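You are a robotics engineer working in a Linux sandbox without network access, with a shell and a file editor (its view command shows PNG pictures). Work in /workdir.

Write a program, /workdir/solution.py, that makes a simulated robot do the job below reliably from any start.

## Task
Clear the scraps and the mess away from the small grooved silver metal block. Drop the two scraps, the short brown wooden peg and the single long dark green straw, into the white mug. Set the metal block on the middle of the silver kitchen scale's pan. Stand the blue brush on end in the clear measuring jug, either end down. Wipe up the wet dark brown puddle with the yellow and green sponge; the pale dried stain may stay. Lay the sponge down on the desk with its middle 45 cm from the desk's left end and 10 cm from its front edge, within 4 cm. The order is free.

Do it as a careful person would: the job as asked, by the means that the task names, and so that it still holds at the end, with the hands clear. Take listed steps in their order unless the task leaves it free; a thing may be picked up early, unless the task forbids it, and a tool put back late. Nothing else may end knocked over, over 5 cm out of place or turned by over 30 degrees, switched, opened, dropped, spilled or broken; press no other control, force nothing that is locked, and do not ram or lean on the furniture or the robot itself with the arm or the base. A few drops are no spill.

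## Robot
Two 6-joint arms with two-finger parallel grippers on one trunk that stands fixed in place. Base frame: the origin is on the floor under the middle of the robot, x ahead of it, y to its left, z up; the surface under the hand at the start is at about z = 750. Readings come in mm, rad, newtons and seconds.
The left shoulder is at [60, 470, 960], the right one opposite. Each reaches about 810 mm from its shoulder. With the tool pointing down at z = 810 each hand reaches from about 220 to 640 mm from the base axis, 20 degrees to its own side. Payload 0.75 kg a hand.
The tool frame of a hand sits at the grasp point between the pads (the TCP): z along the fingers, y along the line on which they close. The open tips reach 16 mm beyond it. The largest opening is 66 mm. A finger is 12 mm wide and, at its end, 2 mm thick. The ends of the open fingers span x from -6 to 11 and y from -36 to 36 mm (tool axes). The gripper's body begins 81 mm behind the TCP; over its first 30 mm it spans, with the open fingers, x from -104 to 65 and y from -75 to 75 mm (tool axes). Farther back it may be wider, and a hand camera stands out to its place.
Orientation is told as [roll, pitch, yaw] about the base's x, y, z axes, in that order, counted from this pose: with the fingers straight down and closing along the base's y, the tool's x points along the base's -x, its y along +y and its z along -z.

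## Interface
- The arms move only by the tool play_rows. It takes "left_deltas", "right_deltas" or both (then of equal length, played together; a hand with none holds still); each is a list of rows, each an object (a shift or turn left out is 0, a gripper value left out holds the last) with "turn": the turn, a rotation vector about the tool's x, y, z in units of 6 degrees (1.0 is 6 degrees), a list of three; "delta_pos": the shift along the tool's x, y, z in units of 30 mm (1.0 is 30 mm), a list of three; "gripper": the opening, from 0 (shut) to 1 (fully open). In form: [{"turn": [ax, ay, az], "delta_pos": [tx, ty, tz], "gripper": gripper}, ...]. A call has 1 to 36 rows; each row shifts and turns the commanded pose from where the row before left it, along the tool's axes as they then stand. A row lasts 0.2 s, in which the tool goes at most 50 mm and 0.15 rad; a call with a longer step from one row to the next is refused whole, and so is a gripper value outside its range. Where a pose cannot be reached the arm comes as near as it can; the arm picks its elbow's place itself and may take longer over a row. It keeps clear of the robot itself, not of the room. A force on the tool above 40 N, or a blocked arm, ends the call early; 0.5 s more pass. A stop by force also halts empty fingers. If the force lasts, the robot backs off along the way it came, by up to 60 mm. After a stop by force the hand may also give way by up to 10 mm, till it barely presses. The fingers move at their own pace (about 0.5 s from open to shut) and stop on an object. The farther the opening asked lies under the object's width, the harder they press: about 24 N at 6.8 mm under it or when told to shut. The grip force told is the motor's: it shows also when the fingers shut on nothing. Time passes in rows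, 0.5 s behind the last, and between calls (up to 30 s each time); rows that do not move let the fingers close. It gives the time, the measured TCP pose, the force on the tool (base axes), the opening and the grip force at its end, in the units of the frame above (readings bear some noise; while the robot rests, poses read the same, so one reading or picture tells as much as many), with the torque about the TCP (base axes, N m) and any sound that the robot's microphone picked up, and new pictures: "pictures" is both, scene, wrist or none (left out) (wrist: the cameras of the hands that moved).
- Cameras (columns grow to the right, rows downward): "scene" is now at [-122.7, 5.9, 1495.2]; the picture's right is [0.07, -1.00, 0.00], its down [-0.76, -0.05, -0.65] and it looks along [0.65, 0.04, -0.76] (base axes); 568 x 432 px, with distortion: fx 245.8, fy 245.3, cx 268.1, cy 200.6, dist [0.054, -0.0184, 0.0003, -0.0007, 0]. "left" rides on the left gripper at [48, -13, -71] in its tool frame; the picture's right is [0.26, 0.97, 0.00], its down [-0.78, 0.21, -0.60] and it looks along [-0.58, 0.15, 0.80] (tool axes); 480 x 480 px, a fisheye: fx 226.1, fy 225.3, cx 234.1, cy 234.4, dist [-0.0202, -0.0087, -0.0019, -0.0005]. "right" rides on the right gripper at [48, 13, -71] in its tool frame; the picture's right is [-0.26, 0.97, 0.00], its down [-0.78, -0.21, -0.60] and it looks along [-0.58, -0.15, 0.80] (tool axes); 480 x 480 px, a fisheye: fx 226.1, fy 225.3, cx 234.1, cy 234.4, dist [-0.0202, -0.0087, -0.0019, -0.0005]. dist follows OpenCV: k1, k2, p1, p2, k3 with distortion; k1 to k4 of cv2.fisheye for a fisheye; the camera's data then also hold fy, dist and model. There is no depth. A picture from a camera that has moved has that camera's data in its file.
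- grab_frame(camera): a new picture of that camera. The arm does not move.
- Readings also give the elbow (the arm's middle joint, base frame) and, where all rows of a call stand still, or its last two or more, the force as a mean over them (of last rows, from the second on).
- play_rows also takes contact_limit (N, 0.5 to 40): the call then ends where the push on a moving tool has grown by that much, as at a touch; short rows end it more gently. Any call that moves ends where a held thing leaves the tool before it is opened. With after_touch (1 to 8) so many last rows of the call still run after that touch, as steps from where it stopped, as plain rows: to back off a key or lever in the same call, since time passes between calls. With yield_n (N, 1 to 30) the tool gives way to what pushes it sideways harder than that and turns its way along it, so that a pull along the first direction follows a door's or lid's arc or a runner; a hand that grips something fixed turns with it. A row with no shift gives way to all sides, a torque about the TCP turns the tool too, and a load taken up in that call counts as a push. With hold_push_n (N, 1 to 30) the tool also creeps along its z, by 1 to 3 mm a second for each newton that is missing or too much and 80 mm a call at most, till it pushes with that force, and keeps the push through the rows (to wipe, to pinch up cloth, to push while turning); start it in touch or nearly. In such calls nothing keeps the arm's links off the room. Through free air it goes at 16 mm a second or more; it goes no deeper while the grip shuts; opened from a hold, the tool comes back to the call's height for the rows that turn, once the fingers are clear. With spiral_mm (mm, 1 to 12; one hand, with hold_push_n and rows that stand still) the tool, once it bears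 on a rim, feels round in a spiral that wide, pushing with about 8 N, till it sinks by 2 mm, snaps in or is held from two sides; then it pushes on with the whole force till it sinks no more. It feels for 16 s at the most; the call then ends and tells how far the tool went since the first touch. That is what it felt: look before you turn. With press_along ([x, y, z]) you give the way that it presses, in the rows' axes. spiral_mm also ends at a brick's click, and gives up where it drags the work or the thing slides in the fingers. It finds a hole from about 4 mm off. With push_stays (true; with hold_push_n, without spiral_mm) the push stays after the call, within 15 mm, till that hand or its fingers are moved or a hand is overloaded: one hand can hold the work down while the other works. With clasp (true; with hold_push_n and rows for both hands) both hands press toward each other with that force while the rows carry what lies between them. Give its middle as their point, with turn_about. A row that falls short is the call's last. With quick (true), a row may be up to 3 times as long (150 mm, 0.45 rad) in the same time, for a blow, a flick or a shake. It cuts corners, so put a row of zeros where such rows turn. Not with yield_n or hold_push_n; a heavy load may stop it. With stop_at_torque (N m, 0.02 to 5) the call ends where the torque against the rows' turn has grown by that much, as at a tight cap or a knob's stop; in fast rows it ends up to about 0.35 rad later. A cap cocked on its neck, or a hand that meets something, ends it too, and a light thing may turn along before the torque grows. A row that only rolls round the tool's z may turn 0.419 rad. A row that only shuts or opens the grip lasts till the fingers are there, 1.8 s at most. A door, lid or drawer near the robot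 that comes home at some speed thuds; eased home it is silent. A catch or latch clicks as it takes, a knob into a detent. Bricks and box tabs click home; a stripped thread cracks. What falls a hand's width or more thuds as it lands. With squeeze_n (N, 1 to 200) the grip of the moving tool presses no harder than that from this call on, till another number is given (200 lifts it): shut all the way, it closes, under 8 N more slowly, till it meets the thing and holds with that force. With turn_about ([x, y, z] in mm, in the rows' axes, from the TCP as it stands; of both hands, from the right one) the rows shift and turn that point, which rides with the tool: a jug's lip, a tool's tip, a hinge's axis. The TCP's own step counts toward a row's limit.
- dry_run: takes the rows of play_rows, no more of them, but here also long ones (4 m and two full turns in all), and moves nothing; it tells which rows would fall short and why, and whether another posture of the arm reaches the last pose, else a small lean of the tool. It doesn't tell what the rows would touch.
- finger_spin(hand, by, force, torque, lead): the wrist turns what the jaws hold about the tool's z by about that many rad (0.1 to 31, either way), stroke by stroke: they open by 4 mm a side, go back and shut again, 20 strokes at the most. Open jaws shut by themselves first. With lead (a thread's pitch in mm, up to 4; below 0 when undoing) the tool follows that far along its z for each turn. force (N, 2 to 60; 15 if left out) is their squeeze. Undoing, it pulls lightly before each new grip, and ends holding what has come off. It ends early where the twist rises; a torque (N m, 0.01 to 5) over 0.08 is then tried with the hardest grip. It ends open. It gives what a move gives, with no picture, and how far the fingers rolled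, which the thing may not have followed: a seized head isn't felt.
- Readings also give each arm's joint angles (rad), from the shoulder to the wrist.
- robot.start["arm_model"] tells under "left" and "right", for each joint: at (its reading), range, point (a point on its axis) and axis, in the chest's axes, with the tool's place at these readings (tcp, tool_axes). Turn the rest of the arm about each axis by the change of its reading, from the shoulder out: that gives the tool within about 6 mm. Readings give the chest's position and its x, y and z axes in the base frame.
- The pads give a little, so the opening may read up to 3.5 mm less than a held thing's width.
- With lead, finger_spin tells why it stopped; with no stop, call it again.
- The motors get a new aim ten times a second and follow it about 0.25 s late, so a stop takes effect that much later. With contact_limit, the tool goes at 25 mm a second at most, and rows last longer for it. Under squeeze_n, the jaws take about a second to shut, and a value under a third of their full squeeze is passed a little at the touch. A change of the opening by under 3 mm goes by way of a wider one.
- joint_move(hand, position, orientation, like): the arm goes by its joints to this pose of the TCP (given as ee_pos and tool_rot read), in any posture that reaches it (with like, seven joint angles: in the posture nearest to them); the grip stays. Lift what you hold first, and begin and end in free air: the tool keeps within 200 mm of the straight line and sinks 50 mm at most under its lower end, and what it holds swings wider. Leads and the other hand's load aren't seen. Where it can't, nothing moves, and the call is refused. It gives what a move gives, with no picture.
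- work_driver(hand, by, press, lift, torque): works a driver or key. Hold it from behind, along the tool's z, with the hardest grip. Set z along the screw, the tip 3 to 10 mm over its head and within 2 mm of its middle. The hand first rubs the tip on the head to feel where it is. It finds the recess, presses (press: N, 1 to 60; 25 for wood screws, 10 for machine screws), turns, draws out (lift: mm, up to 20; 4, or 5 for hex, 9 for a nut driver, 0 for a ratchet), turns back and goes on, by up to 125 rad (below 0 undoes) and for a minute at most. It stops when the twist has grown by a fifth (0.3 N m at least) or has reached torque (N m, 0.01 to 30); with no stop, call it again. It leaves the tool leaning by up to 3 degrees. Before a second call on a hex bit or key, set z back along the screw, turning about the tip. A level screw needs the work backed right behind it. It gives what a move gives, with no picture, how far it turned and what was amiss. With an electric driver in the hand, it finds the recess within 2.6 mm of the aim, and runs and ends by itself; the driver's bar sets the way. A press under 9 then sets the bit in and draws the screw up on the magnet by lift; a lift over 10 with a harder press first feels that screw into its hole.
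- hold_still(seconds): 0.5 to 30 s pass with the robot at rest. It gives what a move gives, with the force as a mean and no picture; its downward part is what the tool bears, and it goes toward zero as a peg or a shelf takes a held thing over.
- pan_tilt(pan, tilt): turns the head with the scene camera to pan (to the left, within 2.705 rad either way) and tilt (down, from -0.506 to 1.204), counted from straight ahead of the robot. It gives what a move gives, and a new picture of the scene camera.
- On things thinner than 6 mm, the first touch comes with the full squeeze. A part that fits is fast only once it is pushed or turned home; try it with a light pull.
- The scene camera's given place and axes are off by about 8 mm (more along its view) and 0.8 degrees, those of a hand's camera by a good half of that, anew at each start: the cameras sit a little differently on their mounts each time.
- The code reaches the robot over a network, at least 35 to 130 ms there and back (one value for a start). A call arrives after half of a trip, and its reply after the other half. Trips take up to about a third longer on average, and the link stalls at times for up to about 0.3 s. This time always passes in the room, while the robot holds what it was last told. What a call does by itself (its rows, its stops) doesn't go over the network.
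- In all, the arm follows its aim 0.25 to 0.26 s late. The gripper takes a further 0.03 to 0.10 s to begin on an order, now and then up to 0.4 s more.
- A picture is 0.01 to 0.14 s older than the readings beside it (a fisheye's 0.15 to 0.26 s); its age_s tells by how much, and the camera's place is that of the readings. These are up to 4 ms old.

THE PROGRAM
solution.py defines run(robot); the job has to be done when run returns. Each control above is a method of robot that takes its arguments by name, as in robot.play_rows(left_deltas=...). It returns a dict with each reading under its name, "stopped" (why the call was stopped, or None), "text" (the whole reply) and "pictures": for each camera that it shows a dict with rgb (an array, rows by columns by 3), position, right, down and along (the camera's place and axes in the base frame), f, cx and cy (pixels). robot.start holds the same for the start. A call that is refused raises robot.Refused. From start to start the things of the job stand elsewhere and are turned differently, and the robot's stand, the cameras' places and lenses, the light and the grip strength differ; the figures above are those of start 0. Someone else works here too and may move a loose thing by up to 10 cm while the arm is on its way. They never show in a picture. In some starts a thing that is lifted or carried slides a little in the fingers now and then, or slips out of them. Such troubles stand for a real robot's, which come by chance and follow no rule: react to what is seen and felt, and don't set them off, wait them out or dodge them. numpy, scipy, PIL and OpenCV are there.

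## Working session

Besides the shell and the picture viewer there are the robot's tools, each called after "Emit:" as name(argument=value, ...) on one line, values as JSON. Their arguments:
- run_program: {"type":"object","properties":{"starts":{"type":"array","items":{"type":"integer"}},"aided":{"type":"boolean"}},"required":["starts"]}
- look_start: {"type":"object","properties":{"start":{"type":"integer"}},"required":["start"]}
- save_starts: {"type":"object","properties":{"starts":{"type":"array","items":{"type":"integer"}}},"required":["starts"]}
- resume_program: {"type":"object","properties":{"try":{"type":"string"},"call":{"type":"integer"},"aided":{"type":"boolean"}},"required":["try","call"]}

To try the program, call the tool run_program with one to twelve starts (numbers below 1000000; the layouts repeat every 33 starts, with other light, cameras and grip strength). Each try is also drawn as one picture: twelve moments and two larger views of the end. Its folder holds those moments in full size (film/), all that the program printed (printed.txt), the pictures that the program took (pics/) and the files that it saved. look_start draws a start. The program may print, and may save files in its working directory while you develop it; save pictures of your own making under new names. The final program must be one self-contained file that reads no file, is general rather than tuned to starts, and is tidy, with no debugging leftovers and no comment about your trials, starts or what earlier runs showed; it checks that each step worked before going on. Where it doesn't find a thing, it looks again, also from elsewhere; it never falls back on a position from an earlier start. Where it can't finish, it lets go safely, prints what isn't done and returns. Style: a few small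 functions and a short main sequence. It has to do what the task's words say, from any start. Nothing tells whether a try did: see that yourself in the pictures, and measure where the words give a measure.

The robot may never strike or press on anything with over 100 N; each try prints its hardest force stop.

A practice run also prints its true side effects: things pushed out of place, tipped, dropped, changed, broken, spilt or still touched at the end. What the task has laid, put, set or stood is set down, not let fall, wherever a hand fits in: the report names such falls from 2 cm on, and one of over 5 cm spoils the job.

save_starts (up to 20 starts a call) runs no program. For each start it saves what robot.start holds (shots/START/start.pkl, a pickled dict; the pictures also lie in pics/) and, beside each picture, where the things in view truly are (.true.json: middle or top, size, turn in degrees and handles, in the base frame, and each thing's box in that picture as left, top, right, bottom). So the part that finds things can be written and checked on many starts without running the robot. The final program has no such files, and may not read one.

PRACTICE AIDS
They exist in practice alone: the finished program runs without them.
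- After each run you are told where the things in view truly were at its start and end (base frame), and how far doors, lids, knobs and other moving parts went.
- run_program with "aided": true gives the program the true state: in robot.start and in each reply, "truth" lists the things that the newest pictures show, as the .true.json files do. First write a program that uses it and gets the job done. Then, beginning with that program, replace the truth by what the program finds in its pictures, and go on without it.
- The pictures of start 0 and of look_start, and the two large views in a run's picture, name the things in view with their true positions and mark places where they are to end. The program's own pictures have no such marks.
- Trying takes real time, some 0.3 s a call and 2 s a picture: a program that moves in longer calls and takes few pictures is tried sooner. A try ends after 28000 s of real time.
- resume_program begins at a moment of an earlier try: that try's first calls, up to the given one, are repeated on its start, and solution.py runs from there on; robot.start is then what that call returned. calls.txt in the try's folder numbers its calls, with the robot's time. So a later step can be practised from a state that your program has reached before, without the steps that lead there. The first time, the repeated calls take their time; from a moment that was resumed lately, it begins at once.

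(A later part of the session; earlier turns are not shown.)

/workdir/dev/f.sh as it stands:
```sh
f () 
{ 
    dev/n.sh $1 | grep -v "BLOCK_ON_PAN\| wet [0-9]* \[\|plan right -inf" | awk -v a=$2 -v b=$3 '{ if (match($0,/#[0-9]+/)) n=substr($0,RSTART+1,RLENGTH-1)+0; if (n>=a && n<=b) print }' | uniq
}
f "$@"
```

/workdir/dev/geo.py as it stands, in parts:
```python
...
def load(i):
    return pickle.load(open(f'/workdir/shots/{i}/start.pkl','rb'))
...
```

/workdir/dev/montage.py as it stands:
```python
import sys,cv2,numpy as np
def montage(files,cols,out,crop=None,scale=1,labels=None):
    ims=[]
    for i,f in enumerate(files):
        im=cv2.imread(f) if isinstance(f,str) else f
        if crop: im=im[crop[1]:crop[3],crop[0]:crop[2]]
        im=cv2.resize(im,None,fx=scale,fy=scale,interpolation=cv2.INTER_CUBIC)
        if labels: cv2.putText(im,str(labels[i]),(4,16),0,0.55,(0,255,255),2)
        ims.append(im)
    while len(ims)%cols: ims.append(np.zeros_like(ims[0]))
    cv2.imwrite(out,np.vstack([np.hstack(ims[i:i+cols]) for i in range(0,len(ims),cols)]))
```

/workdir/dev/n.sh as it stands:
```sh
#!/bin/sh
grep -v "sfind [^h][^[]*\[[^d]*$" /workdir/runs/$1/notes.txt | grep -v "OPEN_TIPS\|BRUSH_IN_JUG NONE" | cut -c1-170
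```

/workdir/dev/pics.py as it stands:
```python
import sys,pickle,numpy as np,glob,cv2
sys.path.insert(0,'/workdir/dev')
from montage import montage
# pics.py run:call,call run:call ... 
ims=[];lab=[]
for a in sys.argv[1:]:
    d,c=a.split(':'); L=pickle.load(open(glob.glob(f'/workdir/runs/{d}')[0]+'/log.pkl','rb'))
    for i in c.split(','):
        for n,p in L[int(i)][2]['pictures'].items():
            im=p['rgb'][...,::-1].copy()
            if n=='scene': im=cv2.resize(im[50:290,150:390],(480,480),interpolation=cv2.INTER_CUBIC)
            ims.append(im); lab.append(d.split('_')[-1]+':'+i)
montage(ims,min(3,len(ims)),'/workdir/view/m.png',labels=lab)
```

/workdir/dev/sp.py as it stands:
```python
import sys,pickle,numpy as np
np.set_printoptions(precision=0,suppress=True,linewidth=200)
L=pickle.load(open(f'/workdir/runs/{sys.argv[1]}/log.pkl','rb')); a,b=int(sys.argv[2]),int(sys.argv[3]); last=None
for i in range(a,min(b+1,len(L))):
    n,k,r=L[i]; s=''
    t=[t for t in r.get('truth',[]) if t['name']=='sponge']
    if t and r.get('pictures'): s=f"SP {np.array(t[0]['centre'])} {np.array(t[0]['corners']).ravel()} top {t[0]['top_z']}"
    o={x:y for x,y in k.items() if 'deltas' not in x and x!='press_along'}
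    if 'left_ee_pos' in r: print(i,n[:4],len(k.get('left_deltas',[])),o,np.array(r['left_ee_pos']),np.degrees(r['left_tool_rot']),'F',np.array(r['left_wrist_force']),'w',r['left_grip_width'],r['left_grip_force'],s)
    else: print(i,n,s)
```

Emit:
run_program(starts=[145,146,149,150,153,155], aided=true)

```text
start 145: the program ran to its end; ended at 467 s after 239 calls; force stops 0; side effects: mug white was pushed out of place; picture: runs/038_start145/film.png
truly, at the start (base frame, mm): dowel middle [364.0, -25.0, 754.0], turned -90.0 degrees; mug middle [431.0, 220.0, 797.0], turned -88.0 degrees; long drinking straw middle [319.0, 168.0, 753.0], turned 20.0 degrees; aluminium offcut middle [397.0, 52.0, 760.0], turned 115.0 degrees; kitchen scale pan top [398.0, -160.0, 768.0], turned -90.0 degrees; dish brush middle [240.0, 10.0, 770.0], turned -90.0 degrees; measuring jug middle [584.0, 66.0, 822.0], turned 93.0 degrees; sponge middle [424.0, 388.0, 766.0]; desk front strip top [340.0, -500.0, 750.0], turned -90.0 degrees; kitchen scale tare button middle [294.0, -215.0, 769.0], slid to -0.0 (shut 0.0, open 2.0); kitchen scale middle [380.0, -160.0, 759.0], turned -90.0 degrees; dial middle [540.0, 200.0, 798.0], turned to 0.0 degrees (shut 0.0, open 355.0); kitchen timer middle [540.0, 200.0, 767.0], turned -90.0 degrees
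truly, at the end (base frame, mm): mug middle [466.0, 292.0, 797.0], turned -83.0 degrees; long drinking straw middle [487.0, 295.0, 818.0], turned 104.0 degrees; aluminium offcut middle [405.0, -161.0, 778.0], turned 132.0 degrees; kitchen scale pan top [398.0, -160.0, 768.0], turned -90.0 degrees; dish brush middle [597.0, 87.0, 868.0], turned -85.0 degrees; measuring jug middle [584.0, 66.0, 822.0], turned 93.0 degrees; sponge middle [324.0, 11.0, 766.0]; desk front strip top [340.0, -500.0, 750.0], turned -90.0 degrees; kitchen scale tare button middle [294.0, -215.0, 769.0], slid to -0.0 (shut 0.0, open 2.0); control key middle [505.0, -418.0, 770.0], slid to -0.0 (shut 0.0, open 3.0); function key middle [514.0, -442.0, 770.0], slid to -0.0 (shut 0.0, open 3.0); alt key middle [522.0, -465.0, 770.0], slid to -0.0 (shut 0.0, open 3.0); shift key middle [525.0, -418.0, 771.0], slid to -0.0 (shut 0.0, open 3.0); letter z key middle [536.0, -447.0, 771.0], slid to -0.0 (shut 0.0, open 3.0); letter x key middle [542.0, -465.0, 771.0], slid to -0.0 (shut 0.0, open 3.0); caps lock key middle [542.0, -408.0, 772.0], slid to -0.0 (shut 0.0, open 3.0)
truly, parts that move: kitchen scale tare button slides from 0 (shut) to 2 (open) mm: -0 at the start, -0 to -0 on the way, -0 at the end; dial turns from 0 (shut) to 355 (open) degrees: 0 at the start, 0 to 0 on the way, 0 at the end; control key slides from 0 (shut) to 3 (open) mm: -0 at the start, -0 to -0 on the way, -0 at the end; function key slides from 0 (shut) to 3 (open) mm: -0 at the start, -0 to -0 on the way, -0 at the end; alt key slides from 0 (shut) to 3 (open) mm: -0 at the start, -0 to -0 on the way, -0 at the end; shift key slides from 0 (shut) to 3 (open) mm: -0 at the start, -0 to -0 on the way, -0 at the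 end; letter z key slides from 0 (shut) to 3 (open) mm: -0 at the start, -0 to -0 on the way, -0 at the end; letter x key slides from 0 (shut) to 3 (open) mm: -0 at the start, -0 to -0 on the way, -0 at the end
#87 the fingers missed the straw
#235 the left arm does not get to its aim
#239 All done.

start 146: the program ran to its end; ended at 645 s after 298 calls; force stops 0; side effects: sponge was laid on the spill, not wiped over it; picture: runs/038_start146/film.png
truly, at the start (base frame, mm): dowel middle [364.0, 75.0, 754.0], turned -90.0 degrees; mug middle [426.0, 277.0, 797.0], turned 36.0 degrees; long drinking straw middle [319.0, 268.0, 753.0], turned 20.0 degrees; aluminium offcut middle [359.0, 155.0, 760.0], turned 41.0 degrees; kitchen scale pan top [398.0, -60.0, 768.0], turned -90.0 degrees; dish brush middle [240.0, 110.0, 770.0], turned -90.0 degrees; measuring jug middle [607.0, 106.0, 822.0], turned 108.0 degrees; sponge middle [319.0, 449.0, 766.0]; desk front strip top [340.0, -400.0, 750.0], turned -90.0 degrees; dial middle [540.0, 300.0, 798.0], turned to 0.0 degrees (shut 0.0, open 355.0); kitchen timer middle [540.0, 300.0, 767.0], turned -90.0 degrees
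truly, at the end (base frame, mm): mug middle [426.0, 277.0, 797.0], turned 36.0 degrees; long drinking straw middle [407.0, 269.0, 809.0], turned 69.0 degrees; aluminium offcut middle [401.0, -57.0, 778.0], turned -130.0 degrees; kitchen scale pan top [398.0, -60.0, 768.0], turned -90.0 degrees; dish brush middle [599.0, 111.0, 861.0], turned -57.0 degrees; measuring jug middle [611.0, 99.0, 822.0], turned 108.0 degrees; sponge middle [292.0, 440.0, 783.0]; desk front strip top [340.0, -400.0, 750.0], turned -90.0 degrees; alt key middle [522.0, -365.0, 770.0], slid to -0.0 (shut 0.0, open 3.0); function key middle [514.0, -342.0, 770.0], slid to -0.0 (shut 0.0, open 3.0); control key middle [505.0, -318.0, 770.0], slid to -0.0 (shut 0.0, open 3.0); space key middle [548.0, -438.0, 770.0], slid to -0.0 (shut 0.0, open 3.0); computer mouse middle [510.0, -595.0, 769.0], turned -174.0 degrees; letter z key middle [536.0, -347.0, 771.0], slid to -0.0 (shut 0.0, open 3.0); letter x key middle [542.0, -365.0, 771.0], slid to -0.0 (shut 0.0, open 3.0); shift key middle [525.0, -318.0, 771.0], slid to -0.0 (shut 0.0, open 3.0)
truly, parts that move: dial turns from 0 (shut) to 355 (open) degrees: 0 at the start, 0 to 0 on the way, 0 at the end; alt key slides from 0 (shut) to 3 (open) mm: -0 at the start, -0 to -0 on the way, -0 at the end; function key slides from 0 (shut) to 3 (open) mm: -0 at the start, -0 to -0 on the way, -0 at the end; control key slides from 0 (shut) to 3 (open) mm: -0 at the start, -0 to -0 on the way, -0 at the end; space key slides from 0 (shut) to 3 (open) mm: -0 at the start, -0 to -0 on the way, -0 at the end; letter z key slides from 0 (shut) to 3 (open) mm: -0 at the start, -0 to -0 on the way, -0 at the end; letter x key slides from 0 (shut)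 to 3 (open) mm: -0 at the start, -0 to -0 on the way, -0 at the end; kitchen scale tare button slides from 0 (shut) to 2 (open) mm: -0 at the start, -0 to -0 on the way, -0 at the end
#216 the fingers missed the sponge
#224 the left hand's camera does not show the thing where it was
#231 the left hand's camera does not show the thing where it was
#238 the left hand's camera does not show the thing where it was
#248 the left hand's camera does not show the thing where it was
#255 the left hand's camera does not show the thing where it was
#262 the left hand's camera does not show the thing where it was
#269 the left hand's camera does not show the thing where it was
#276 the left hand's camera does not show the thing where it was
#283 the left hand's camera does not show the thing where it was
#290 the left hand's camera does not show the thing where it was
#296 the left hand's camera does not show the thing where it was
#298 Not done: the puddle is not wiped up; the sponge is not in its place

start 149: the program ran to its end; ended at 373 s after 205 calls; force stops 0; side effects: none; picture: runs/038_start149/film.png
truly, at the start (base frame, mm): dowel middle [364.0, 25.0, 754.0], turned -90.0 degrees; mug middle [428.0, 281.0, 797.0], turned 101.0 degrees; long drinking straw middle [319.0, 218.0, 753.0], turned 20.0 degrees; aluminium offcut middle [314.0, 116.0, 760.0], turned -93.0 degrees; kitchen scale pan top [398.0, -110.0, 768.0], turned -90.0 degrees; dish brush middle [240.0, 60.0, 770.0], turned -90.0 degrees; measuring jug middle [540.0, 99.0, 822.0], turned -139.0 degrees; sponge middle [385.0, 461.0, 766.0]; desk front strip top [340.0, -450.0, 750.0], turned -90.0 degrees; dial middle [540.0, 250.0, 798.0], turned to 0.0 degrees (shut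 0.0, open 355.0); kitchen timer middle [540.0, 250.0, 767.0], turned -90.0 degrees; short stirring straw middle [688.0, 262.0, 794.0], turned -90.0 degrees; short stirring straw middle [712.0, 262.0, 794.0], turned -90.0 degrees; short stirring straw middle [712.0, 238.0, 794.0], turned -90.0 degrees; teaspoon middle [680.0, 380.0, 757.0], turned -20.0 degrees; straw pot middle [700.0, 250.0, 780.0], turned -90.0 degrees
truly, at the end (base frame, mm): mug middle [428.0, 281.0, 797.0], turned 101.0 degrees; aluminium offcut middle [411.0, -108.0, 778.0], turned -141.0 degrees; kitchen scale pan top [398.0, -110.0, 768.0], turned -90.0 degrees; dish brush middle [550.0, 151.0, 870.0], turned -80.0 degrees; measuring jug middle [540.0, 100.0, 822.0], turned -138.0 degrees; sponge middle [315.0, 53.0, 766.0]; desk front strip top [340.0, -450.0, 750.0], turned -90.0 degrees; control key middle [505.0, -368.0, 770.0], slid to -0.0 (shut 0.0, open 3.0); function key middle [514.0, -392.0, 770.0], slid to -0.0 (shut 0.0, open 3.0); alt key middle [522.0, -415.0, 770.0], slid to -0.0 (shut 0.0, open 3.0); kitchen scale tare button middle [294.0, -165.0, 769.0], slid to -0.0 (shut 0.0, open 2.0); shift key middle [525.0, -368.0, 771.0], slid to -0.0 (shut 0.0, open 3.0); letter z key middle [536.0, -397.0, 771.0], slid to -0.0 (shut 0.0, open 3.0); letter x key middle [542.0, -415.0, 771.0], slid to -0.0 (shut 0.0, open 3.0); letter c key middle [548.0, -433.0, 771.0], slid to -0.0 (shut 0.0, open 3.0); space key middle [548.0, -488.0, 770.0], slid to -0.0 (shut 0.0, open 3.0)
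truly, parts that move: dial turns from 0 (shut) to 355 (open) degrees: 0 at the start, 0 to 0 on the way, 0 at the end; control key slides from 0 (shut) to 3 (open) mm: -0 at the start, -0 to -0 on the way, -0 at the end; function key slides from 0 (shut) to 3 (open) mm: -0 at the start, -0 to -0 on the way, -0 at the end; alt key slides from 0 (shut) to 3 (open) mm: -0 at the start, -0 to -0 on the way, -0 at the end; shift key slides from 0 (shut) to 3 (open) mm: -0 at the start, -0 to -0 on the way, -0 at the end; letter z key slides from 0 (shut) to 3 (open) mm: -0 at the start, -0 to -0 on the way, -0 at the end; kitchen scale tare button slides from 0 (shut) to 2 (open) mm: -0 at the start, -0 to -0 on the way, -0 at the end; letter x key slides from 0 (shut) to 3 (open) mm: -0 at the start, -0 to -0 on the way, -0 at the end
#205 All done.

start 150: the program ran to its end; ended at 375 s after 217 calls; force stops 0; side effects: none; picture: runs/038_start150/film.png
truly, at the start (base frame, mm): dowel middle [364.0, 25.0, 754.0], turned -90.0 degrees; mug middle [429.0, 237.0, 797.0], turned -132.0 degrees; long drinking straw middle [319.0, 218.0, 753.0], turned 20.0 degrees; aluminium offcut middle [373.0, 110.0, 760.0], turned 67.0 degrees; kitchen scale pan top [398.0, -110.0, 768.0], turned -90.0 degrees; dish brush middle [240.0, 60.0, 770.0], turned -90.0 degrees; measuring jug middle [586.0, 79.0, 822.0], turned -177.0 degrees; sponge middle [301.0, 420.0, 766.0]; desk front strip top [340.0, -450.0, 750.0], turned -90.0 degrees; kitchen scale tare button middle [294.0, -165.0, 769.0], slid to -0.0 (shut 0.0, open 2.0); kitchen scale middle [380.0, -110.0, 759.0], turned -90.0 degrees; dial middle [540.0, 250.0, 798.0], turned to 0.0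 degrees (shut 0.0, open 355.0); kitchen timer middle [540.0, 250.0, 767.0], turned -90.0 degrees
truly, at the end (base frame, mm): mug middle [430.0, 238.0, 797.0], turned -132.0 degrees; long drinking straw middle [436.0, 246.0, 809.0], turned 19.0 degrees; aluminium offcut middle [405.0, -101.0, 778.0], turned 48.0 degrees; kitchen scale pan top [398.0, -110.0, 768.0], turned -90.0 degrees; dish brush middle [563.0, 77.0, 869.0], turned -17.0 degrees; measuring jug middle [586.0, 79.0, 822.0], turned -177.0 degrees; sponge middle [337.0, 58.0, 766.0]; desk front strip top [340.0, -450.0, 750.0], turned -90.0 degrees; control key middle [505.0, -368.0, 770.0], slid to -0.0 (shut 0.0, open 3.0); function key middle [514.0, -393.0, 770.0], slid to -0.0 (shut 0.0, open 3.0); alt key middle [522.0, -415.0, 770.0], slid to -0.0 (shut 0.0, open 3.0); shift key middle [525.0, -368.0, 771.0], slid to -0.0 (shut 0.0, open 3.0); letter z key middle [536.0, -397.0, 771.0], slid to -0.0 (shut 0.0, open 3.0); kitchen scale tare button middle [294.0, -165.0, 769.0], slid to -0.0 (shut 0.0, open 2.0); letter x key middle [542.0, -415.0, 771.0], slid to -0.0 (shut 0.0, open 3.0); letter c key middle [548.0, -433.0, 771.0], slid to -0.0 (shut 0.0, open 3.0)
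truly, parts that move: kitchen scale tare button slides from 0 (shut) to 2 (open) mm: -0 at the start, -0 to -0 on the way, -0 at the end; dial turns from 0 (shut) to 355 (open) degrees: 0 at the start, 0 to 0 on the way, 0 at the end; control key slides from 0 (shut) to 3 (open) mm: -0 at the start, -0 to -0 on the way, -0 at the end; function key slides from 0 (shut) to 3 (open) mm: -0 at the start, -0 to -0 on the way, -0 at the end; alt key slides from 0 (shut) to 3 (open) mm: -0 at the start, -0 to -0 on the way, -0 at the end; shift key slides from 0 (shut) to 3 (open) mm: -0 at the start, -0 to -0 on the way, -0 at the end; letter z key slides from 0 (shut) to 3 (open) mm: -0 at the start, -0 to -0 on the way, -0 at the end; letter x key slides from 0 (shut) to 3 (open) mm: -0 at the start, -0 to -0 on the way, -0 at the end
#217 All done.

start 153: the program ran to its end; ended at 578 s after 310 calls; force stops 1, the hardest at 40 N; side effects: none; picture: runs/038_start153/film.png
truly, at the start (base frame, mm): dowel middle [364.0, 75.0, 754.0], turned -90.0 degrees; mug middle [440.0, 338.0, 797.0], turned 90.0 degrees; long drinking straw middle [319.0, 268.0, 753.0], turned 20.0 degrees; aluminium offcut middle [299.0, 124.0, 760.0], turned -177.0 degrees; kitchen scale pan top [398.0, -60.0, 768.0], turned -90.0 degrees; dish brush middle [240.0, 110.0, 770.0], turned -90.0 degrees; measuring jug middle [527.0, 130.0, 822.0], turned 167.0 degrees; sponge middle [432.0, 467.0, 766.0]; desk front strip top [340.0, -400.0, 750.0], turned -90.0 degrees; dial middle [540.0, 300.0, 798.0], turned to 0.0 degrees (shut 0.0, open 355.0)
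truly, at the end (base frame, mm): mug middle [440.0, 338.0, 797.0], turned 90.0 degrees; long drinking straw middle [445.0, 336.0, 814.0], turned 100.0 degrees; aluminium offcut middle [404.0, -59.0, 778.0], turned 52.0 degrees; kitchen scale pan top [398.0, -61.0, 768.0], turned -90.0 degrees; dish brush middle [555.0, 156.0, 865.0], turned -115.0 degrees; measuring jug middle [527.0, 131.0, 822.0], turned 167.0 degrees; sponge middle [318.0, 99.0, 766.0]; desk front strip top [340.0, -400.0, 750.0], turned -90.0 degrees; function key middle [514.0, -342.0, 770.0], slid to -0.0 (shut 0.0, open 3.0); alt key middle [522.0, -365.0, 770.0], slid to -0.0 (shut 0.0, open 3.0); control key middle [505.0, -318.0, 770.0], slid to -0.0 (shut 0.0, open 3.0); space key middle [548.0, -438.0, 770.0], slid to -0.0 (shut 0.0, open 3.0); computer mouse middle [510.0, -595.0, 769.0], turned -174.0 degrees; letter z key middle [536.0, -347.0, 771.0], slid to -0.0 (shut 0.0, open 3.0); letter x key middle [542.0, -365.0, 771.0], slid to -0.0 (shut 0.0, open 3.0); shift key middle [525.0, -318.0, 771.0], slid to -0.0 (shut 0.0, open 3.0)
truly, parts that move: dial turns from 0 (shut) to 355 (open) degrees: 0 at the start, 0 to 0 on the way, 0 at the end; alt key slides from 0 (shut) to 3 (open) mm: -0 at the start, -0 to -0 on the way, -0 at the end; function key slides from 0 (shut) to 3 (open) mm: -0 at the start, -0 to -0 on the way, -0 at the end; control key slides from 0 (shut) to 3 (open) mm: -0 at the start, -0 to -0 on the way, -0 at the end; space key slides from 0 (shut) to 3 (open) mm: -0 at the start, -0 to -0 on the way, -0 at the end; letter z key slides from 0 (shut) to 3 (open) mm: -0 at the start, -0 to -0 on the way, -0 at the end; letter x key slides from 0 (shut)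 to 3 (open) mm: -0 at the start, -0 to -0 on the way, -0 at the end; kitchen scale tare button slides from 0 (shut) to 2 (open) mm: -0 at the start, -0 to -0 on the way, -0 at the end
#216 the left arm was stopped in row 16 (left hand): the force on the tool passed its limit at 40 N (the readings are from after the stop); the commanded pose is now the measured one
#310 All done.

start 155: the program ran to its end; ended at 423 s after 233 calls; force stops 0; side effects: none; picture: runs/038_start155/film.png
truly, at the start (base frame, mm): dowel middle [414.0, 75.0, 754.0], turned -90.0 degrees; mug middle [490.0, 338.0, 797.0], turned 90.0 degrees; long drinking straw middle [369.0, 268.0, 753.0], turned 20.0 degrees; aluminium offcut middle [375.0, 150.0, 760.0], turned 126.0 degrees; kitchen scale pan top [448.0, -60.0, 768.0], turned -90.0 degrees; dish brush middle [290.0, 110.0, 770.0], turned -90.0 degrees; measuring jug middle [622.0, 152.0, 822.0], turned 70.0 degrees; sponge middle [358.0, 465.0, 766.0]; desk front strip top [390.0, -400.0, 750.0], turned -90.0 degrees; dial middle [590.0, 300.0, 798.0], turned to 0.0 degrees (shut 0.0, open 355.0); kitchen timer middle [590.0, 300.0, 767.0], turned -90.0 degrees
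truly, at the end (base frame, mm): mug middle [490.0, 338.0, 797.0], turned 90.0 degrees; long drinking straw middle [490.0, 295.0, 817.0], turned 74.0 degrees; aluminium offcut middle [453.0, -54.0, 778.0], turned -131.0 degrees; kitchen scale pan top [448.0, -60.0, 768.0], turned -90.0 degrees; dish brush middle [625.0, 176.0, 869.0], turned -100.0 degrees; measuring jug middle [622.0, 151.0, 822.0], turned 70.0 degrees; sponge middle [367.0, 95.0, 766.0]; desk front strip top [390.0, -400.0, 750.0], turned -90.0 degrees
truly, parts that move: dial turns from 0 (shut) to 355 (open) degrees: 0 at the start, 0 to 0 on the way, 0 at the end; kitchen scale tare button slides from 0 (shut) to 2 (open) mm: -0 at the start, -0 to -0 on the way, -0 at the end; top desk pedestal drawer slides from 0 (shut) to 455 (open) mm: 0 at the start, 0 to 0 on the way, 0 at the end; control key slides from 0 (shut) to 3 (open) mm: -0 at the start, -0 to -0 on the way, -0 at the end; caps lock key slides from 0 (shut) to 3 (open) mm: -0 at the start, -0 to -0 on the way, -0 at the end; backtick key slides from 0 (shut) to 3 (open) mm: -0 at the start, -0 to -0 on the way, -0 at the end; tab key slides from 0 (shut) to 3 (open) mm: -0 at the start, -0 to -0 on the way, -0 at the end; shift key slides from 0 (shut) to 3 (open) mm: -0 at the start, -0 to -0 on the way, -0 at the end
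#233 All done.
```

```bash
cd /workdir && bash dev/f.sh 038_start145 0 240 | grep -v "plan right\|sfind" | cut -c1-150 | head -90
```

```text
#3 SURVEY t 7.4 ['block', 'brush', 'peg', 'sponge', 'straw'] wet 195
   plan left 47.91 [397.4  62.6 766.  205.    0.    0. ] room 32.0 [  0. 180.   0.   0.]
   plan left 47.91 [397.4  62.6 766.  205.    0.    0. ] room 32.0 [  0. 180.   0.   0.]
   #8 wfind block  [403.8  38.7 741. ] 26.33 1.36 d [  4.2 -25. ]
   #11 wfind block  [402.1  41.2 741. ] 26.0 1.25 d [  2.4 -22.5]
   #14 wfind block  [403.   47.  737.3] 27.67 1.08 d [1.  5.8]
#19 touch right [402.   49.8 764.3] load low 748.79
#28 PICKED block right w 37.0 24.1 offset [  3.8 -14.2]
#34 touch right [ 404.3 -160.3  785.6] load low 766.44
#38 SURVEY t 63.0 ['block', 'brush', 'peg', 'sponge', 'straw'] wet 196 block off [ 9.4 -1.5  0. ]
   plan left 28.72 [366.2 -13.1 766.2   3.5  10.    0. ] room 19.86 [ 0.  0. 10.  0.]
   plan left 28.72 [366.2 -13.1 766.2   3.5  10.    0. ] room 19.86 [ 0.  0. 10.  0.]
   #43 wfind peg  [365.7 -31.1 750. ] -5.83 0.89 d [ -0.8 -18. ]
   #46 wfind peg  [369.  -31.9 750. ] -4.83 0.87 d [  2.6 -18.8]
   #49 wfind peg  [367.1 -32.  750. ] -7.67 0.94 d [-2.  -0.1]
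#54 touch left [367.4 -35.2 765. ] load low 748.81
#56 PICKED peg left w 7.6 24.0 offset [ -0.7 -19. ]
   #61 wfind MUG_FROM_ABOVE  [437.8 238.5 751.1] 0.0 0.66 d [7.8 7.5]
   #64 wfind MUG_FROM_CLOSE  [434.4 238.  750.8] 0.0 0.69 d [-3.4 -0.5]
#71 SURVEY t 114.5 ['block', 'brush', 'sponge', 'straw'] wet 196 block off [ 9.4 -1.4  0. ]
   plan left 38.68 [337.5 131.6 763.4 -69.5 -25.    0. ] room 30.49 [ 40.   0. -25.   0.]
   #76 wfind straw  [326.2 162.3 750. ] -75.0 0.9 d [6.5 3.8]
   #79 wfind straw  [324.6 163.2 750. ] -75.27 0.87 d [-1.6  0.9]
#84 touch left [334.7 118.4 761.4] load low 747.91
PRINT #87 the fingers missed the straw
#90 SURVEY t 155.7 ['block', 'brush', 'peg', 'sponge', 'straw'] wet 214 block off [ 9.4 -1.4  0. ]
   plan left -38.14 [352.3 291.8 763.4 107.6 -25.    0. ] room -6.0 [-50. 180. -25.   0.]
   #94 wfind straw  [373.3 227.6 750. ] -78.53 0.91 d [ 3.8 11.1]
   #97 wfind straw  [371.8 231.  750. ] -78.27 0.92 d [ 2.3 14.5]
   #100 wfind straw  [364.6 231.8 750. ] -78.2 0.92 d [-7.1  0.8]
   #103 wfind straw  [364.4 229.7 750. ] -78.6 0.91 d [-7.4 -1.3]
#108 touch left [348.1 287.2 762.2] load low 748.85
#110 PICKED straw left w 4.6 23.9 offset [-10.5  -6.6]
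   #115 wfind MUG_FROM_ABOVE  [437.3 238.8 752.2] 0.0 0.67 d [12.5  1.5]
   #118 wfind MUG_FROM_CLOSE  [433.7 238.2 751. ] 0.0 0.68 d [-3.7 -0.5]
   plan left 49.5 [434.8 231.9 915.7 -80.   57.    0. ] room 51.09 
#126 SURVEY t 224.1 ['block', 'brush', 'peg', 'sponge'] wet 219 block off [ 9.4 -1.7  0. ]
   plan left 33.15 [237.3  96.5 766.2 -88.3  10.    0. ] room 87.29 [-70.   0.  10.   0.]
   #131 wfind BRUSH_HANDLE  [235.5   5.5 750. ] -95.75 0.85 d [ 1.7 -8. ]
   #134 wfind BRUSH_HANDLE  [231.6   7.3 750. ] -96.25 0.82 d [-3.9  1.8]
#138 SHORT left  row 8 (row 8: the arm would meet the robot's body; short by 0.0 mm and 0.0 rad)
#139 SHORT left  row 1 (row 1: the arm would meet the robot's body; short by 0.0 mm and 0.0 rad)
#139 touch left [239.   78.  766.4] load low 750.21
#144 PICKED brush left w 24.1 24.1 offset [ -8.9 -18.4]
   plan left 21.38 [592.1  65.2 949.6 110.  -80.3   0. ] room 9.3 
   #152 wfind JUG_FROM_ABOVE  [600.2  59.  750. ] 0.0 0.48 d [17.  12.6]
   #152 wfind BRUSH_HEAD  [613.6  -2.6 959.8] 290.0 0.53 d [ 23.2 -62.6]
#160 touch left [584.4 107.5 936.6] load low 740.98
#165 SURVEY t 298.6 ['block', 'peg', 'sponge', 'standing brush'] wet 219 block off [ 8.6 -1.4  0. ]
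   plan left 28.34 [440.6 379.6 768.2  31.6 -20.    0. ] room 15.11 [  0.   0. -20. -28.]
   #169 wfind sponge  [427.3 388.  751.7] 25.2 0.82 d [16.4  7.9]
   #172 wfind sponge  [427.5 390.6 751.1] 25.6 0.81 d [16.6 10.5]
   #175 wfind sponge  [424.1 389.7 749.1] 24.6 0.83 d [-3.4 -1. ]
#184 touch left [421.3 413.9 774.9] load low 762.45
#199 touch left [440.2 367.  762.3] load low 748.21
   #203 soft grip 37.6 [437.4 366.8 777.8]
#203 PICKED sponge left w 37.6 6.1 offset [ 3.6 -9.1]
   plan left 31.2 [ 311.7   15.5  776.2 -200.6  -20.     0. ] room 30.16 
   plan left -63.17 [268.3 212.5 776.2 -30.  -20.    0. ] room -18.27 
#210 touch left [263.8 201.  776.4] load low 749.97
   #220 wet 0
#225 touch left [305.3   3.6 779.4] load low 752.82
#233 SHORT left  row 6 (row 6: the arm would meet the robot's body; short by 4.0 mm and 0.07 rad)
#234 SHORT left  row 1 (row 1: the arm would meet the robot's body; short by 6.0 mm and 0.105 rad)
#235 SHORT left  row 1 (row 1: the arm would meet the robot's body; short by 6.0 mm and 0.105 rad)
PRINT #235 the left arm does not get to its aim
   #239 wet 0
#239 SURVEY t 467.0 ['block', 'sponge', 'standing brush'] wet 0 block off [ 8.8 -1.9  0. ] sponge off [7.7 9.1]
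PRINT #239 All done.
cpu 71.82
```

```bash
cd /workdir && python - <<'E'
import pickle
L=pickle.load(open('runs/038_start145/log.pkl','rb')); last=None
for i,(n,k,r) in enumerate(L):
    t=[t['centre'] for t in r.get('truth',[]) if t['name']=='mug']
    if t and r.get('pictures') and t!=last: print(i,n,t); last=t
E
python dev/sp.py 038_start146 186 219 | cut -c1-230
```

```text
0 start [[431.0, 220.0, 797.0]]
220 pan_tilt [[466.0, 292.0, 797.0]]
186 play 5 {} [326. 450. 819.] [ -0.  -0. -64.] F [ 3. -2.  7.] w 65.7 0.2 
187 grab_frame SP [319. 449. 766.] [365. 421. 753. 327. 502. 767. 273. 477. 753. 311. 396. 753.] top 782.0
188 play 3 {'squeeze_n': 200} [326. 450. 817.] [ -0.   0. -65.] F [ 0. -2.  8.] w 65.7 0.1 
189 play 5 {} [339. 460. 838.] [-28.   0. -65.] F [-14.  -2.   2.] w 65.7 0.0 
190 play 3 {} [342. 459. 810.] [-29.   1. -65.] F [-12.   0.   5.] w 65.7 0.1 
191 play 10 {'hold_push_n': 2} [344. 459. 802.] [-29.   1. -65.] F [-9. -0.  5.] w 65.7 0.0 
192 play 10 {'hold_push_n': 2} [345. 459. 795.] [-28.   1. -65.] F [-7.  0.  5.] w 65.7 0.0 
193 play 10 {'hold_push_n': 2} [345. 459. 787.] [-28.   0. -65.] F [-4.  0.  5.] w 65.7 0.1 
194 play 10 {'hold_push_n': 2} [346. 459. 779.] [-28.   0. -65.] F [-4. -0.  5.] w 65.7 0.1 
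195 play 10 {'hold_push_n': 2} [346. 459. 775.] [-28.   0. -65.] F [-7.  0.  8.] w 65.1 0.2 
196 play 10 {'hold_push_n': 2} [346. 459. 775.] [-28.   0. -65.] F [-5.  0. 10.] w 64.8 0.1 
197 play 3 {} [341. 458. 787.] [-30.   1. -64.] F [ 3.  1. -9.] w 65.7 0.1 
198 play 1 {} [342. 457. 796.] [-30.   1. -65.] F [  9.   1. -10.] w 65.7 0.0 
199 play 1 {} [338. 457. 797.] [-30.   1. -65.] F [14.  2. -8.] w 65.7 0.0 
200 play 1 {} [332. 454. 797.] [-30.   1. -65.] F [14.  2. -8.] w 65.7 0.0 
201 play 1 {} [327. 451. 797.] [-30.   1. -65.] F [15.  3. -8.] w 65.7 0.0 
202 play 1 {} [321. 449. 796.] [-30.   1. -65.] F [14.  2. -8.] w 65.7 0.2 
203 play 1 {} [318. 447. 795.] [-26.   1. -65.] F [13.  0. -7.] w 65.7 0.0 
204 play 1 {} [314. 445. 792.] [-22.   1. -65.] F [13.  1. -7.] w 65.7 0.1 
205 play 1 {} [310. 443. 792.] [-18.   0. -64.] F [13.  1. -7.] w 65.7 0.0 
206 play 1 {} [307. 442. 789.] [-14.   0. -65.] F [14.  1. -7.] w 65.7 0.0 
207 play 1 {} [304. 440. 786.] [-10.   1. -65.] F [12.  0. -7.] w 65.8 0.2 
208 play 1 {} [300. 440. 785.] [ -6.   1. -64.] F [14. -0. -6.] w 65.8 0.2 
209 play 1 {} [298. 438. 784.] [ -1.   0. -65.] F [12. -1. -5.] w 65.8 0.1 
210 play 10 {'hold_push_n': 4} [300. 437. 780.] [ -0.  -0. -65.] F [2. 1. 8.] w 65.9 0.8 
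211 play 10 {'hold_push_n': 4} [300. 437. 772.] [ -0.  -0. -65.] F [1. 0. 8.] w 65.7 0.0 
212 play 10 {'hold_push_n': 4} [300. 437. 768.] [ -0.  -0. -64.] F [ 2.  0. 10.] w 65.2 0.0 
213 play 2 {} [295. 438. 776.] [ -1.   1. -65.] F [  8.  -2. -11.] w 65.7 0.0 
214 play 1 {} [294. 438. 781.] [ -2.   1. -65.] F [  3.  -0. -12.] w 65.7 0.0 
215 play 3 {'squeeze_n': 10} [294. 438. 782.] [ -1.   1. -65.] F [ 7. -0. -3.] w 21.8 8.1 
216 play 3 {'squeeze_n': 200} [294. 438. 782.] [ -1.   1. -65.] F [ 8. -0. -8.] w 65.7 0.1 
217 play 5 {} [293. 439. 868.] [ -2.   1. -65.] F [ -2.  -1. -12.] w 65.7 0.1 
218 play 11 {} [ 255.  599. 1081.] [-0.  1. -0.] F [ -7.  -6. -10.] w 65.7 0.1 
219 pan_ 0 {'pan': 0.3, 'tilt': 0.92} [ 254.  600. 1082.] [-0.  1. -0.] F [-7. -6. -9.] w 65.7 0.0 SP [292. 440. 783.] [326. 405. 764. 284. 488. 763. 257. 475. 802. 299. 391. 801.] top 815.0
```

```bash
cd /workdir && python dev/pics.py 038_start146:187,219,224,231,238,248; bash dev/f.sh 038_start153 165 310 | grep -v "plan right\|sfind" | cut -c1-150 | head -50; bash dev/f.sh 038_start150 150 220 | grep -v "plan right\|sfind" | cut -c1-150; python dev/sp.py 038_start150 196 217 | cut -c1-200
```

```text
#167 touch left [560.2 130.  954.2] load low 760.2
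#172 SURVEY t 300.4 ['block', 'sponge', 'standing brush'] wet 219 block off [6.8 1.4 0. ]
   plan left 43.75 [417.  463.6 770.1 -80.   15.    0. ] room 30.26 [  0.   0.  15. -28.]
   #177 wfind sponge  [429.3 469.6 750.3] -83.4 0.7 d [-0.9  1.4]
   #180 wfind sponge  [430.1 469.2 748. ] -83.4 0.57 d [ 0.8 -0.5]
#186 touch left [454.8 474.8 783.4] load low 769.29
#203 touch left [408.3 469.7 768.1] load low 752.01
   #206 soft grip 42.6 [401.2 469.6 781.9]
#206 PICKED sponge left w 42.6 6.5 offset [-13.6   2.4]
   plan left 41.59 [331.1 105.9 778.1 -53.4  15.    0. ] room 21.59 
   plan left 20.14 [301.  294.  778.1  15.   15.    0. ] room 38.26 
#214 touch left [288.1 297.2 768.7] load low 740.47
#216 STOP stopped in row 16 (left hand): the force on the tool passed its limit at 40 N (the readings are from after the stop); the commanded pose is 
PRINT #216 the left arm was stopped in row 16 (left hand): the force on the tool passed its limit at 40 N (the readings are from after the stop); the 
#224 touch left [403.1 468.7 768. ] load low 739.83
   #235 soft grip 0.0 [396.5 467.  822.6]
   #239 wet 0
#239 SURVEY t 432.8 ['block', 'peg', 'sponge', 'standing brush'] wet 219 block off [6.7 1.4 0. ]
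   plan left 43.77 [394.  457.  770.1 -80.   15.    0. ] room 30.26 [  0.   0.  15. -28.]
   #244 wfind sponge  [406.4 462.9 749.5] -83.0 0.7 d [-0.8  1.2]
   #247 wfind sponge  [406.6 462.3 748.7] -83.6 0.57 d [ 0.2 -0.6]
#254 touch left [433.1 468.  783.2] load low 769.05
#271 touch left [383.9 462.3 767.9] load low 751.8
   #274 soft grip 42.9 [376.9 461.5 781.5]
#274 PICKED sponge left w 42.9 6.1 offset [-14.2   2.2]
   plan left 41.69 [331.4 105.5 778.1 -53.4  15.    0. ] room 21.69 
   plan left 2.09 [ 288.4  363.4  778.1 -165.    15.     0. ] room 3.01 
#284 touch left [273.8 364.7 768.7] load low 740.46
   #290 wet 0
#296 touch left [317.7 107.  768.1] load low 739.82
   #306 soft grip 0.0 [314.4 113.7 816.1]
   #310 wet 0
#310 SURVEY t 577.6 ['block', 'sponge', 'standing brush'] wet 0 block off [7.1 1.6 0. ] sponge off [-1.3 -5.3]
PRINT #310 All done.
cpu 82.21
   #152 wfind sponge  [293.8 419.2 748.8] -29.8 0.77 d [1.9 9. ]
   #155 wfind sponge  [295.  420.  749.7] -29.8 0.77 d [3.2 9.8]
#163 touch left [312.6 443.5 784.5] load low 770.41
#180 touch left [288.9 396.6 768.6] load low 752.58
   #183 soft grip 39.6 [282.9 398.4 781.7]
#183 PICKED sponge left w 39.6 6.4 offset [10.4 10.3]
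   plan left 38.47 [305.7  39.9 778.  -60.3   0.    0. ] room 18.47 
   plan left 29.92 [253.7 246.1 778.  -45.    0.    0. ] room 14.0 
#189 touch left [265.  255.8 782.2] load low 753.93
   #195 wet 0
#200 touch left [315.9  49.8 782.5] load low 754.25
   #213 soft grip 0.0 [312.8  54.2 832.8]
   #217 wet 0
#217 SURVEY t 374.8 ['block', 'sponge', 'standing brush'] wet 0 block off [8.1 9.2 0. ] sponge off [20.5  7.9]
PRINT #217 All done.
cpu 59.31
196 play 2 {} [323.  53. 869.] [ -0.   0. -60.] F [ 3. -3.  5.] w 31.6 7.9 
197 play 5 {} [322.  53. 808.] [ -0.   0. -60.] F [ 3. -2.  4.] w 31.6 8.0 
198 play 2 {} [317.  50. 792.] [ -0.   0. -60.] F [ 1. -2.  4.] w 31.6 7.7 
199 play 10 {'hold_push_n': 2} [316.  50. 783.] [  0.   0. -60.] F [-4.  6.  7.] w 32.0 7.8 
200 play 10 {'hold_push_n': 2} [316.  50. 782.] [  0.   0. -60.] F [-4.  6.  7.] w 32.0 9.0 
201 play 1 {} [315.  51. 783.] [  0.   1. -60.] F [-2.  4.  1.] w 32.0 8.5 
202 play 1 {} [314.  53. 783.] [  0.   1. -60.] F [-2.  4. -1.] w 32.0 9.4 
203 play 1 {} [314.  54. 783.] [  0.   2. -60.] F [-2.  3. -2.] w 32.0 8.2 
204 play 1 {} [313.  55. 783.] [  0.   2. -60.] F [-0. -1. -4.] w 32.0 8.5 
205 play 1 {} [312.  55. 784.] [  0.   2. -60.] F [ 1. -1. -6.] w 32.0 8.6 
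206 play 1 {} [312.  56. 785.] [  0.   3. -60.] F [-1.  0. -7.] w 31.8 8.6 
207 play 1 {} [312.  57. 786.] [  0.   3. -60.] F [ 0. -1. -7.] w 31.8 8.2 
208 play 3 {'squeeze_n': 200} [312.  56. 787.] [ -0.   3. -60.] F [  7. -12.  -7.] w 65.8 0.0 
209 play 4 {} [310.  59. 790.] [  0. -17. -60.] F [  8. -13.  -7.] w 65.8 0.0 
210 play 7 {} [317.  47. 801.] [ -0.  21. -60.] F [-13.  21.   2.] w 65.8 0.0 
211 play 4 {} [312.  55. 787.] [ -0.   3. -60.] F [ 10. -18.  -6.] w 65.8 0.1 
212 play 6 {} [312.  56. 829.] [ -0.   3. -60.] F [-1.  1. -8.] w 65.8 0.1 
213 play 3 {'squeeze_n': 10} [313.  54. 833.] [  0.   3. -60.] F [ 3. -4. -6.] w 0.0 0.2 
214 play 3 {'squeeze_n': 200} [313.  54. 833.] [  0.   2. -60.] F [ 3. -5. -6.] w 66.0 0.0 
215 play 4 {} [314.  53. 890.] [  0.   3. -60.] F [-1.  1. -9.] w 66.0 0.0 
216 play 20 {} [ 250.  590. 1102.] [-0.  0. -0.] F [-7. -5. -9.] w 66.0 0.0 
217 pan_ 0 {'pan': 0.3, 'tilt': 0.92} [ 250.  591. 1102.] [-0.  0.  0.] F [-7. -6. -9.] w 66.0 0.0 SP [337.  58. 766.] [381.  27. 779. 349. 111. 779. 293.  90. 779. 325.   6. 779.] top 782.0
```

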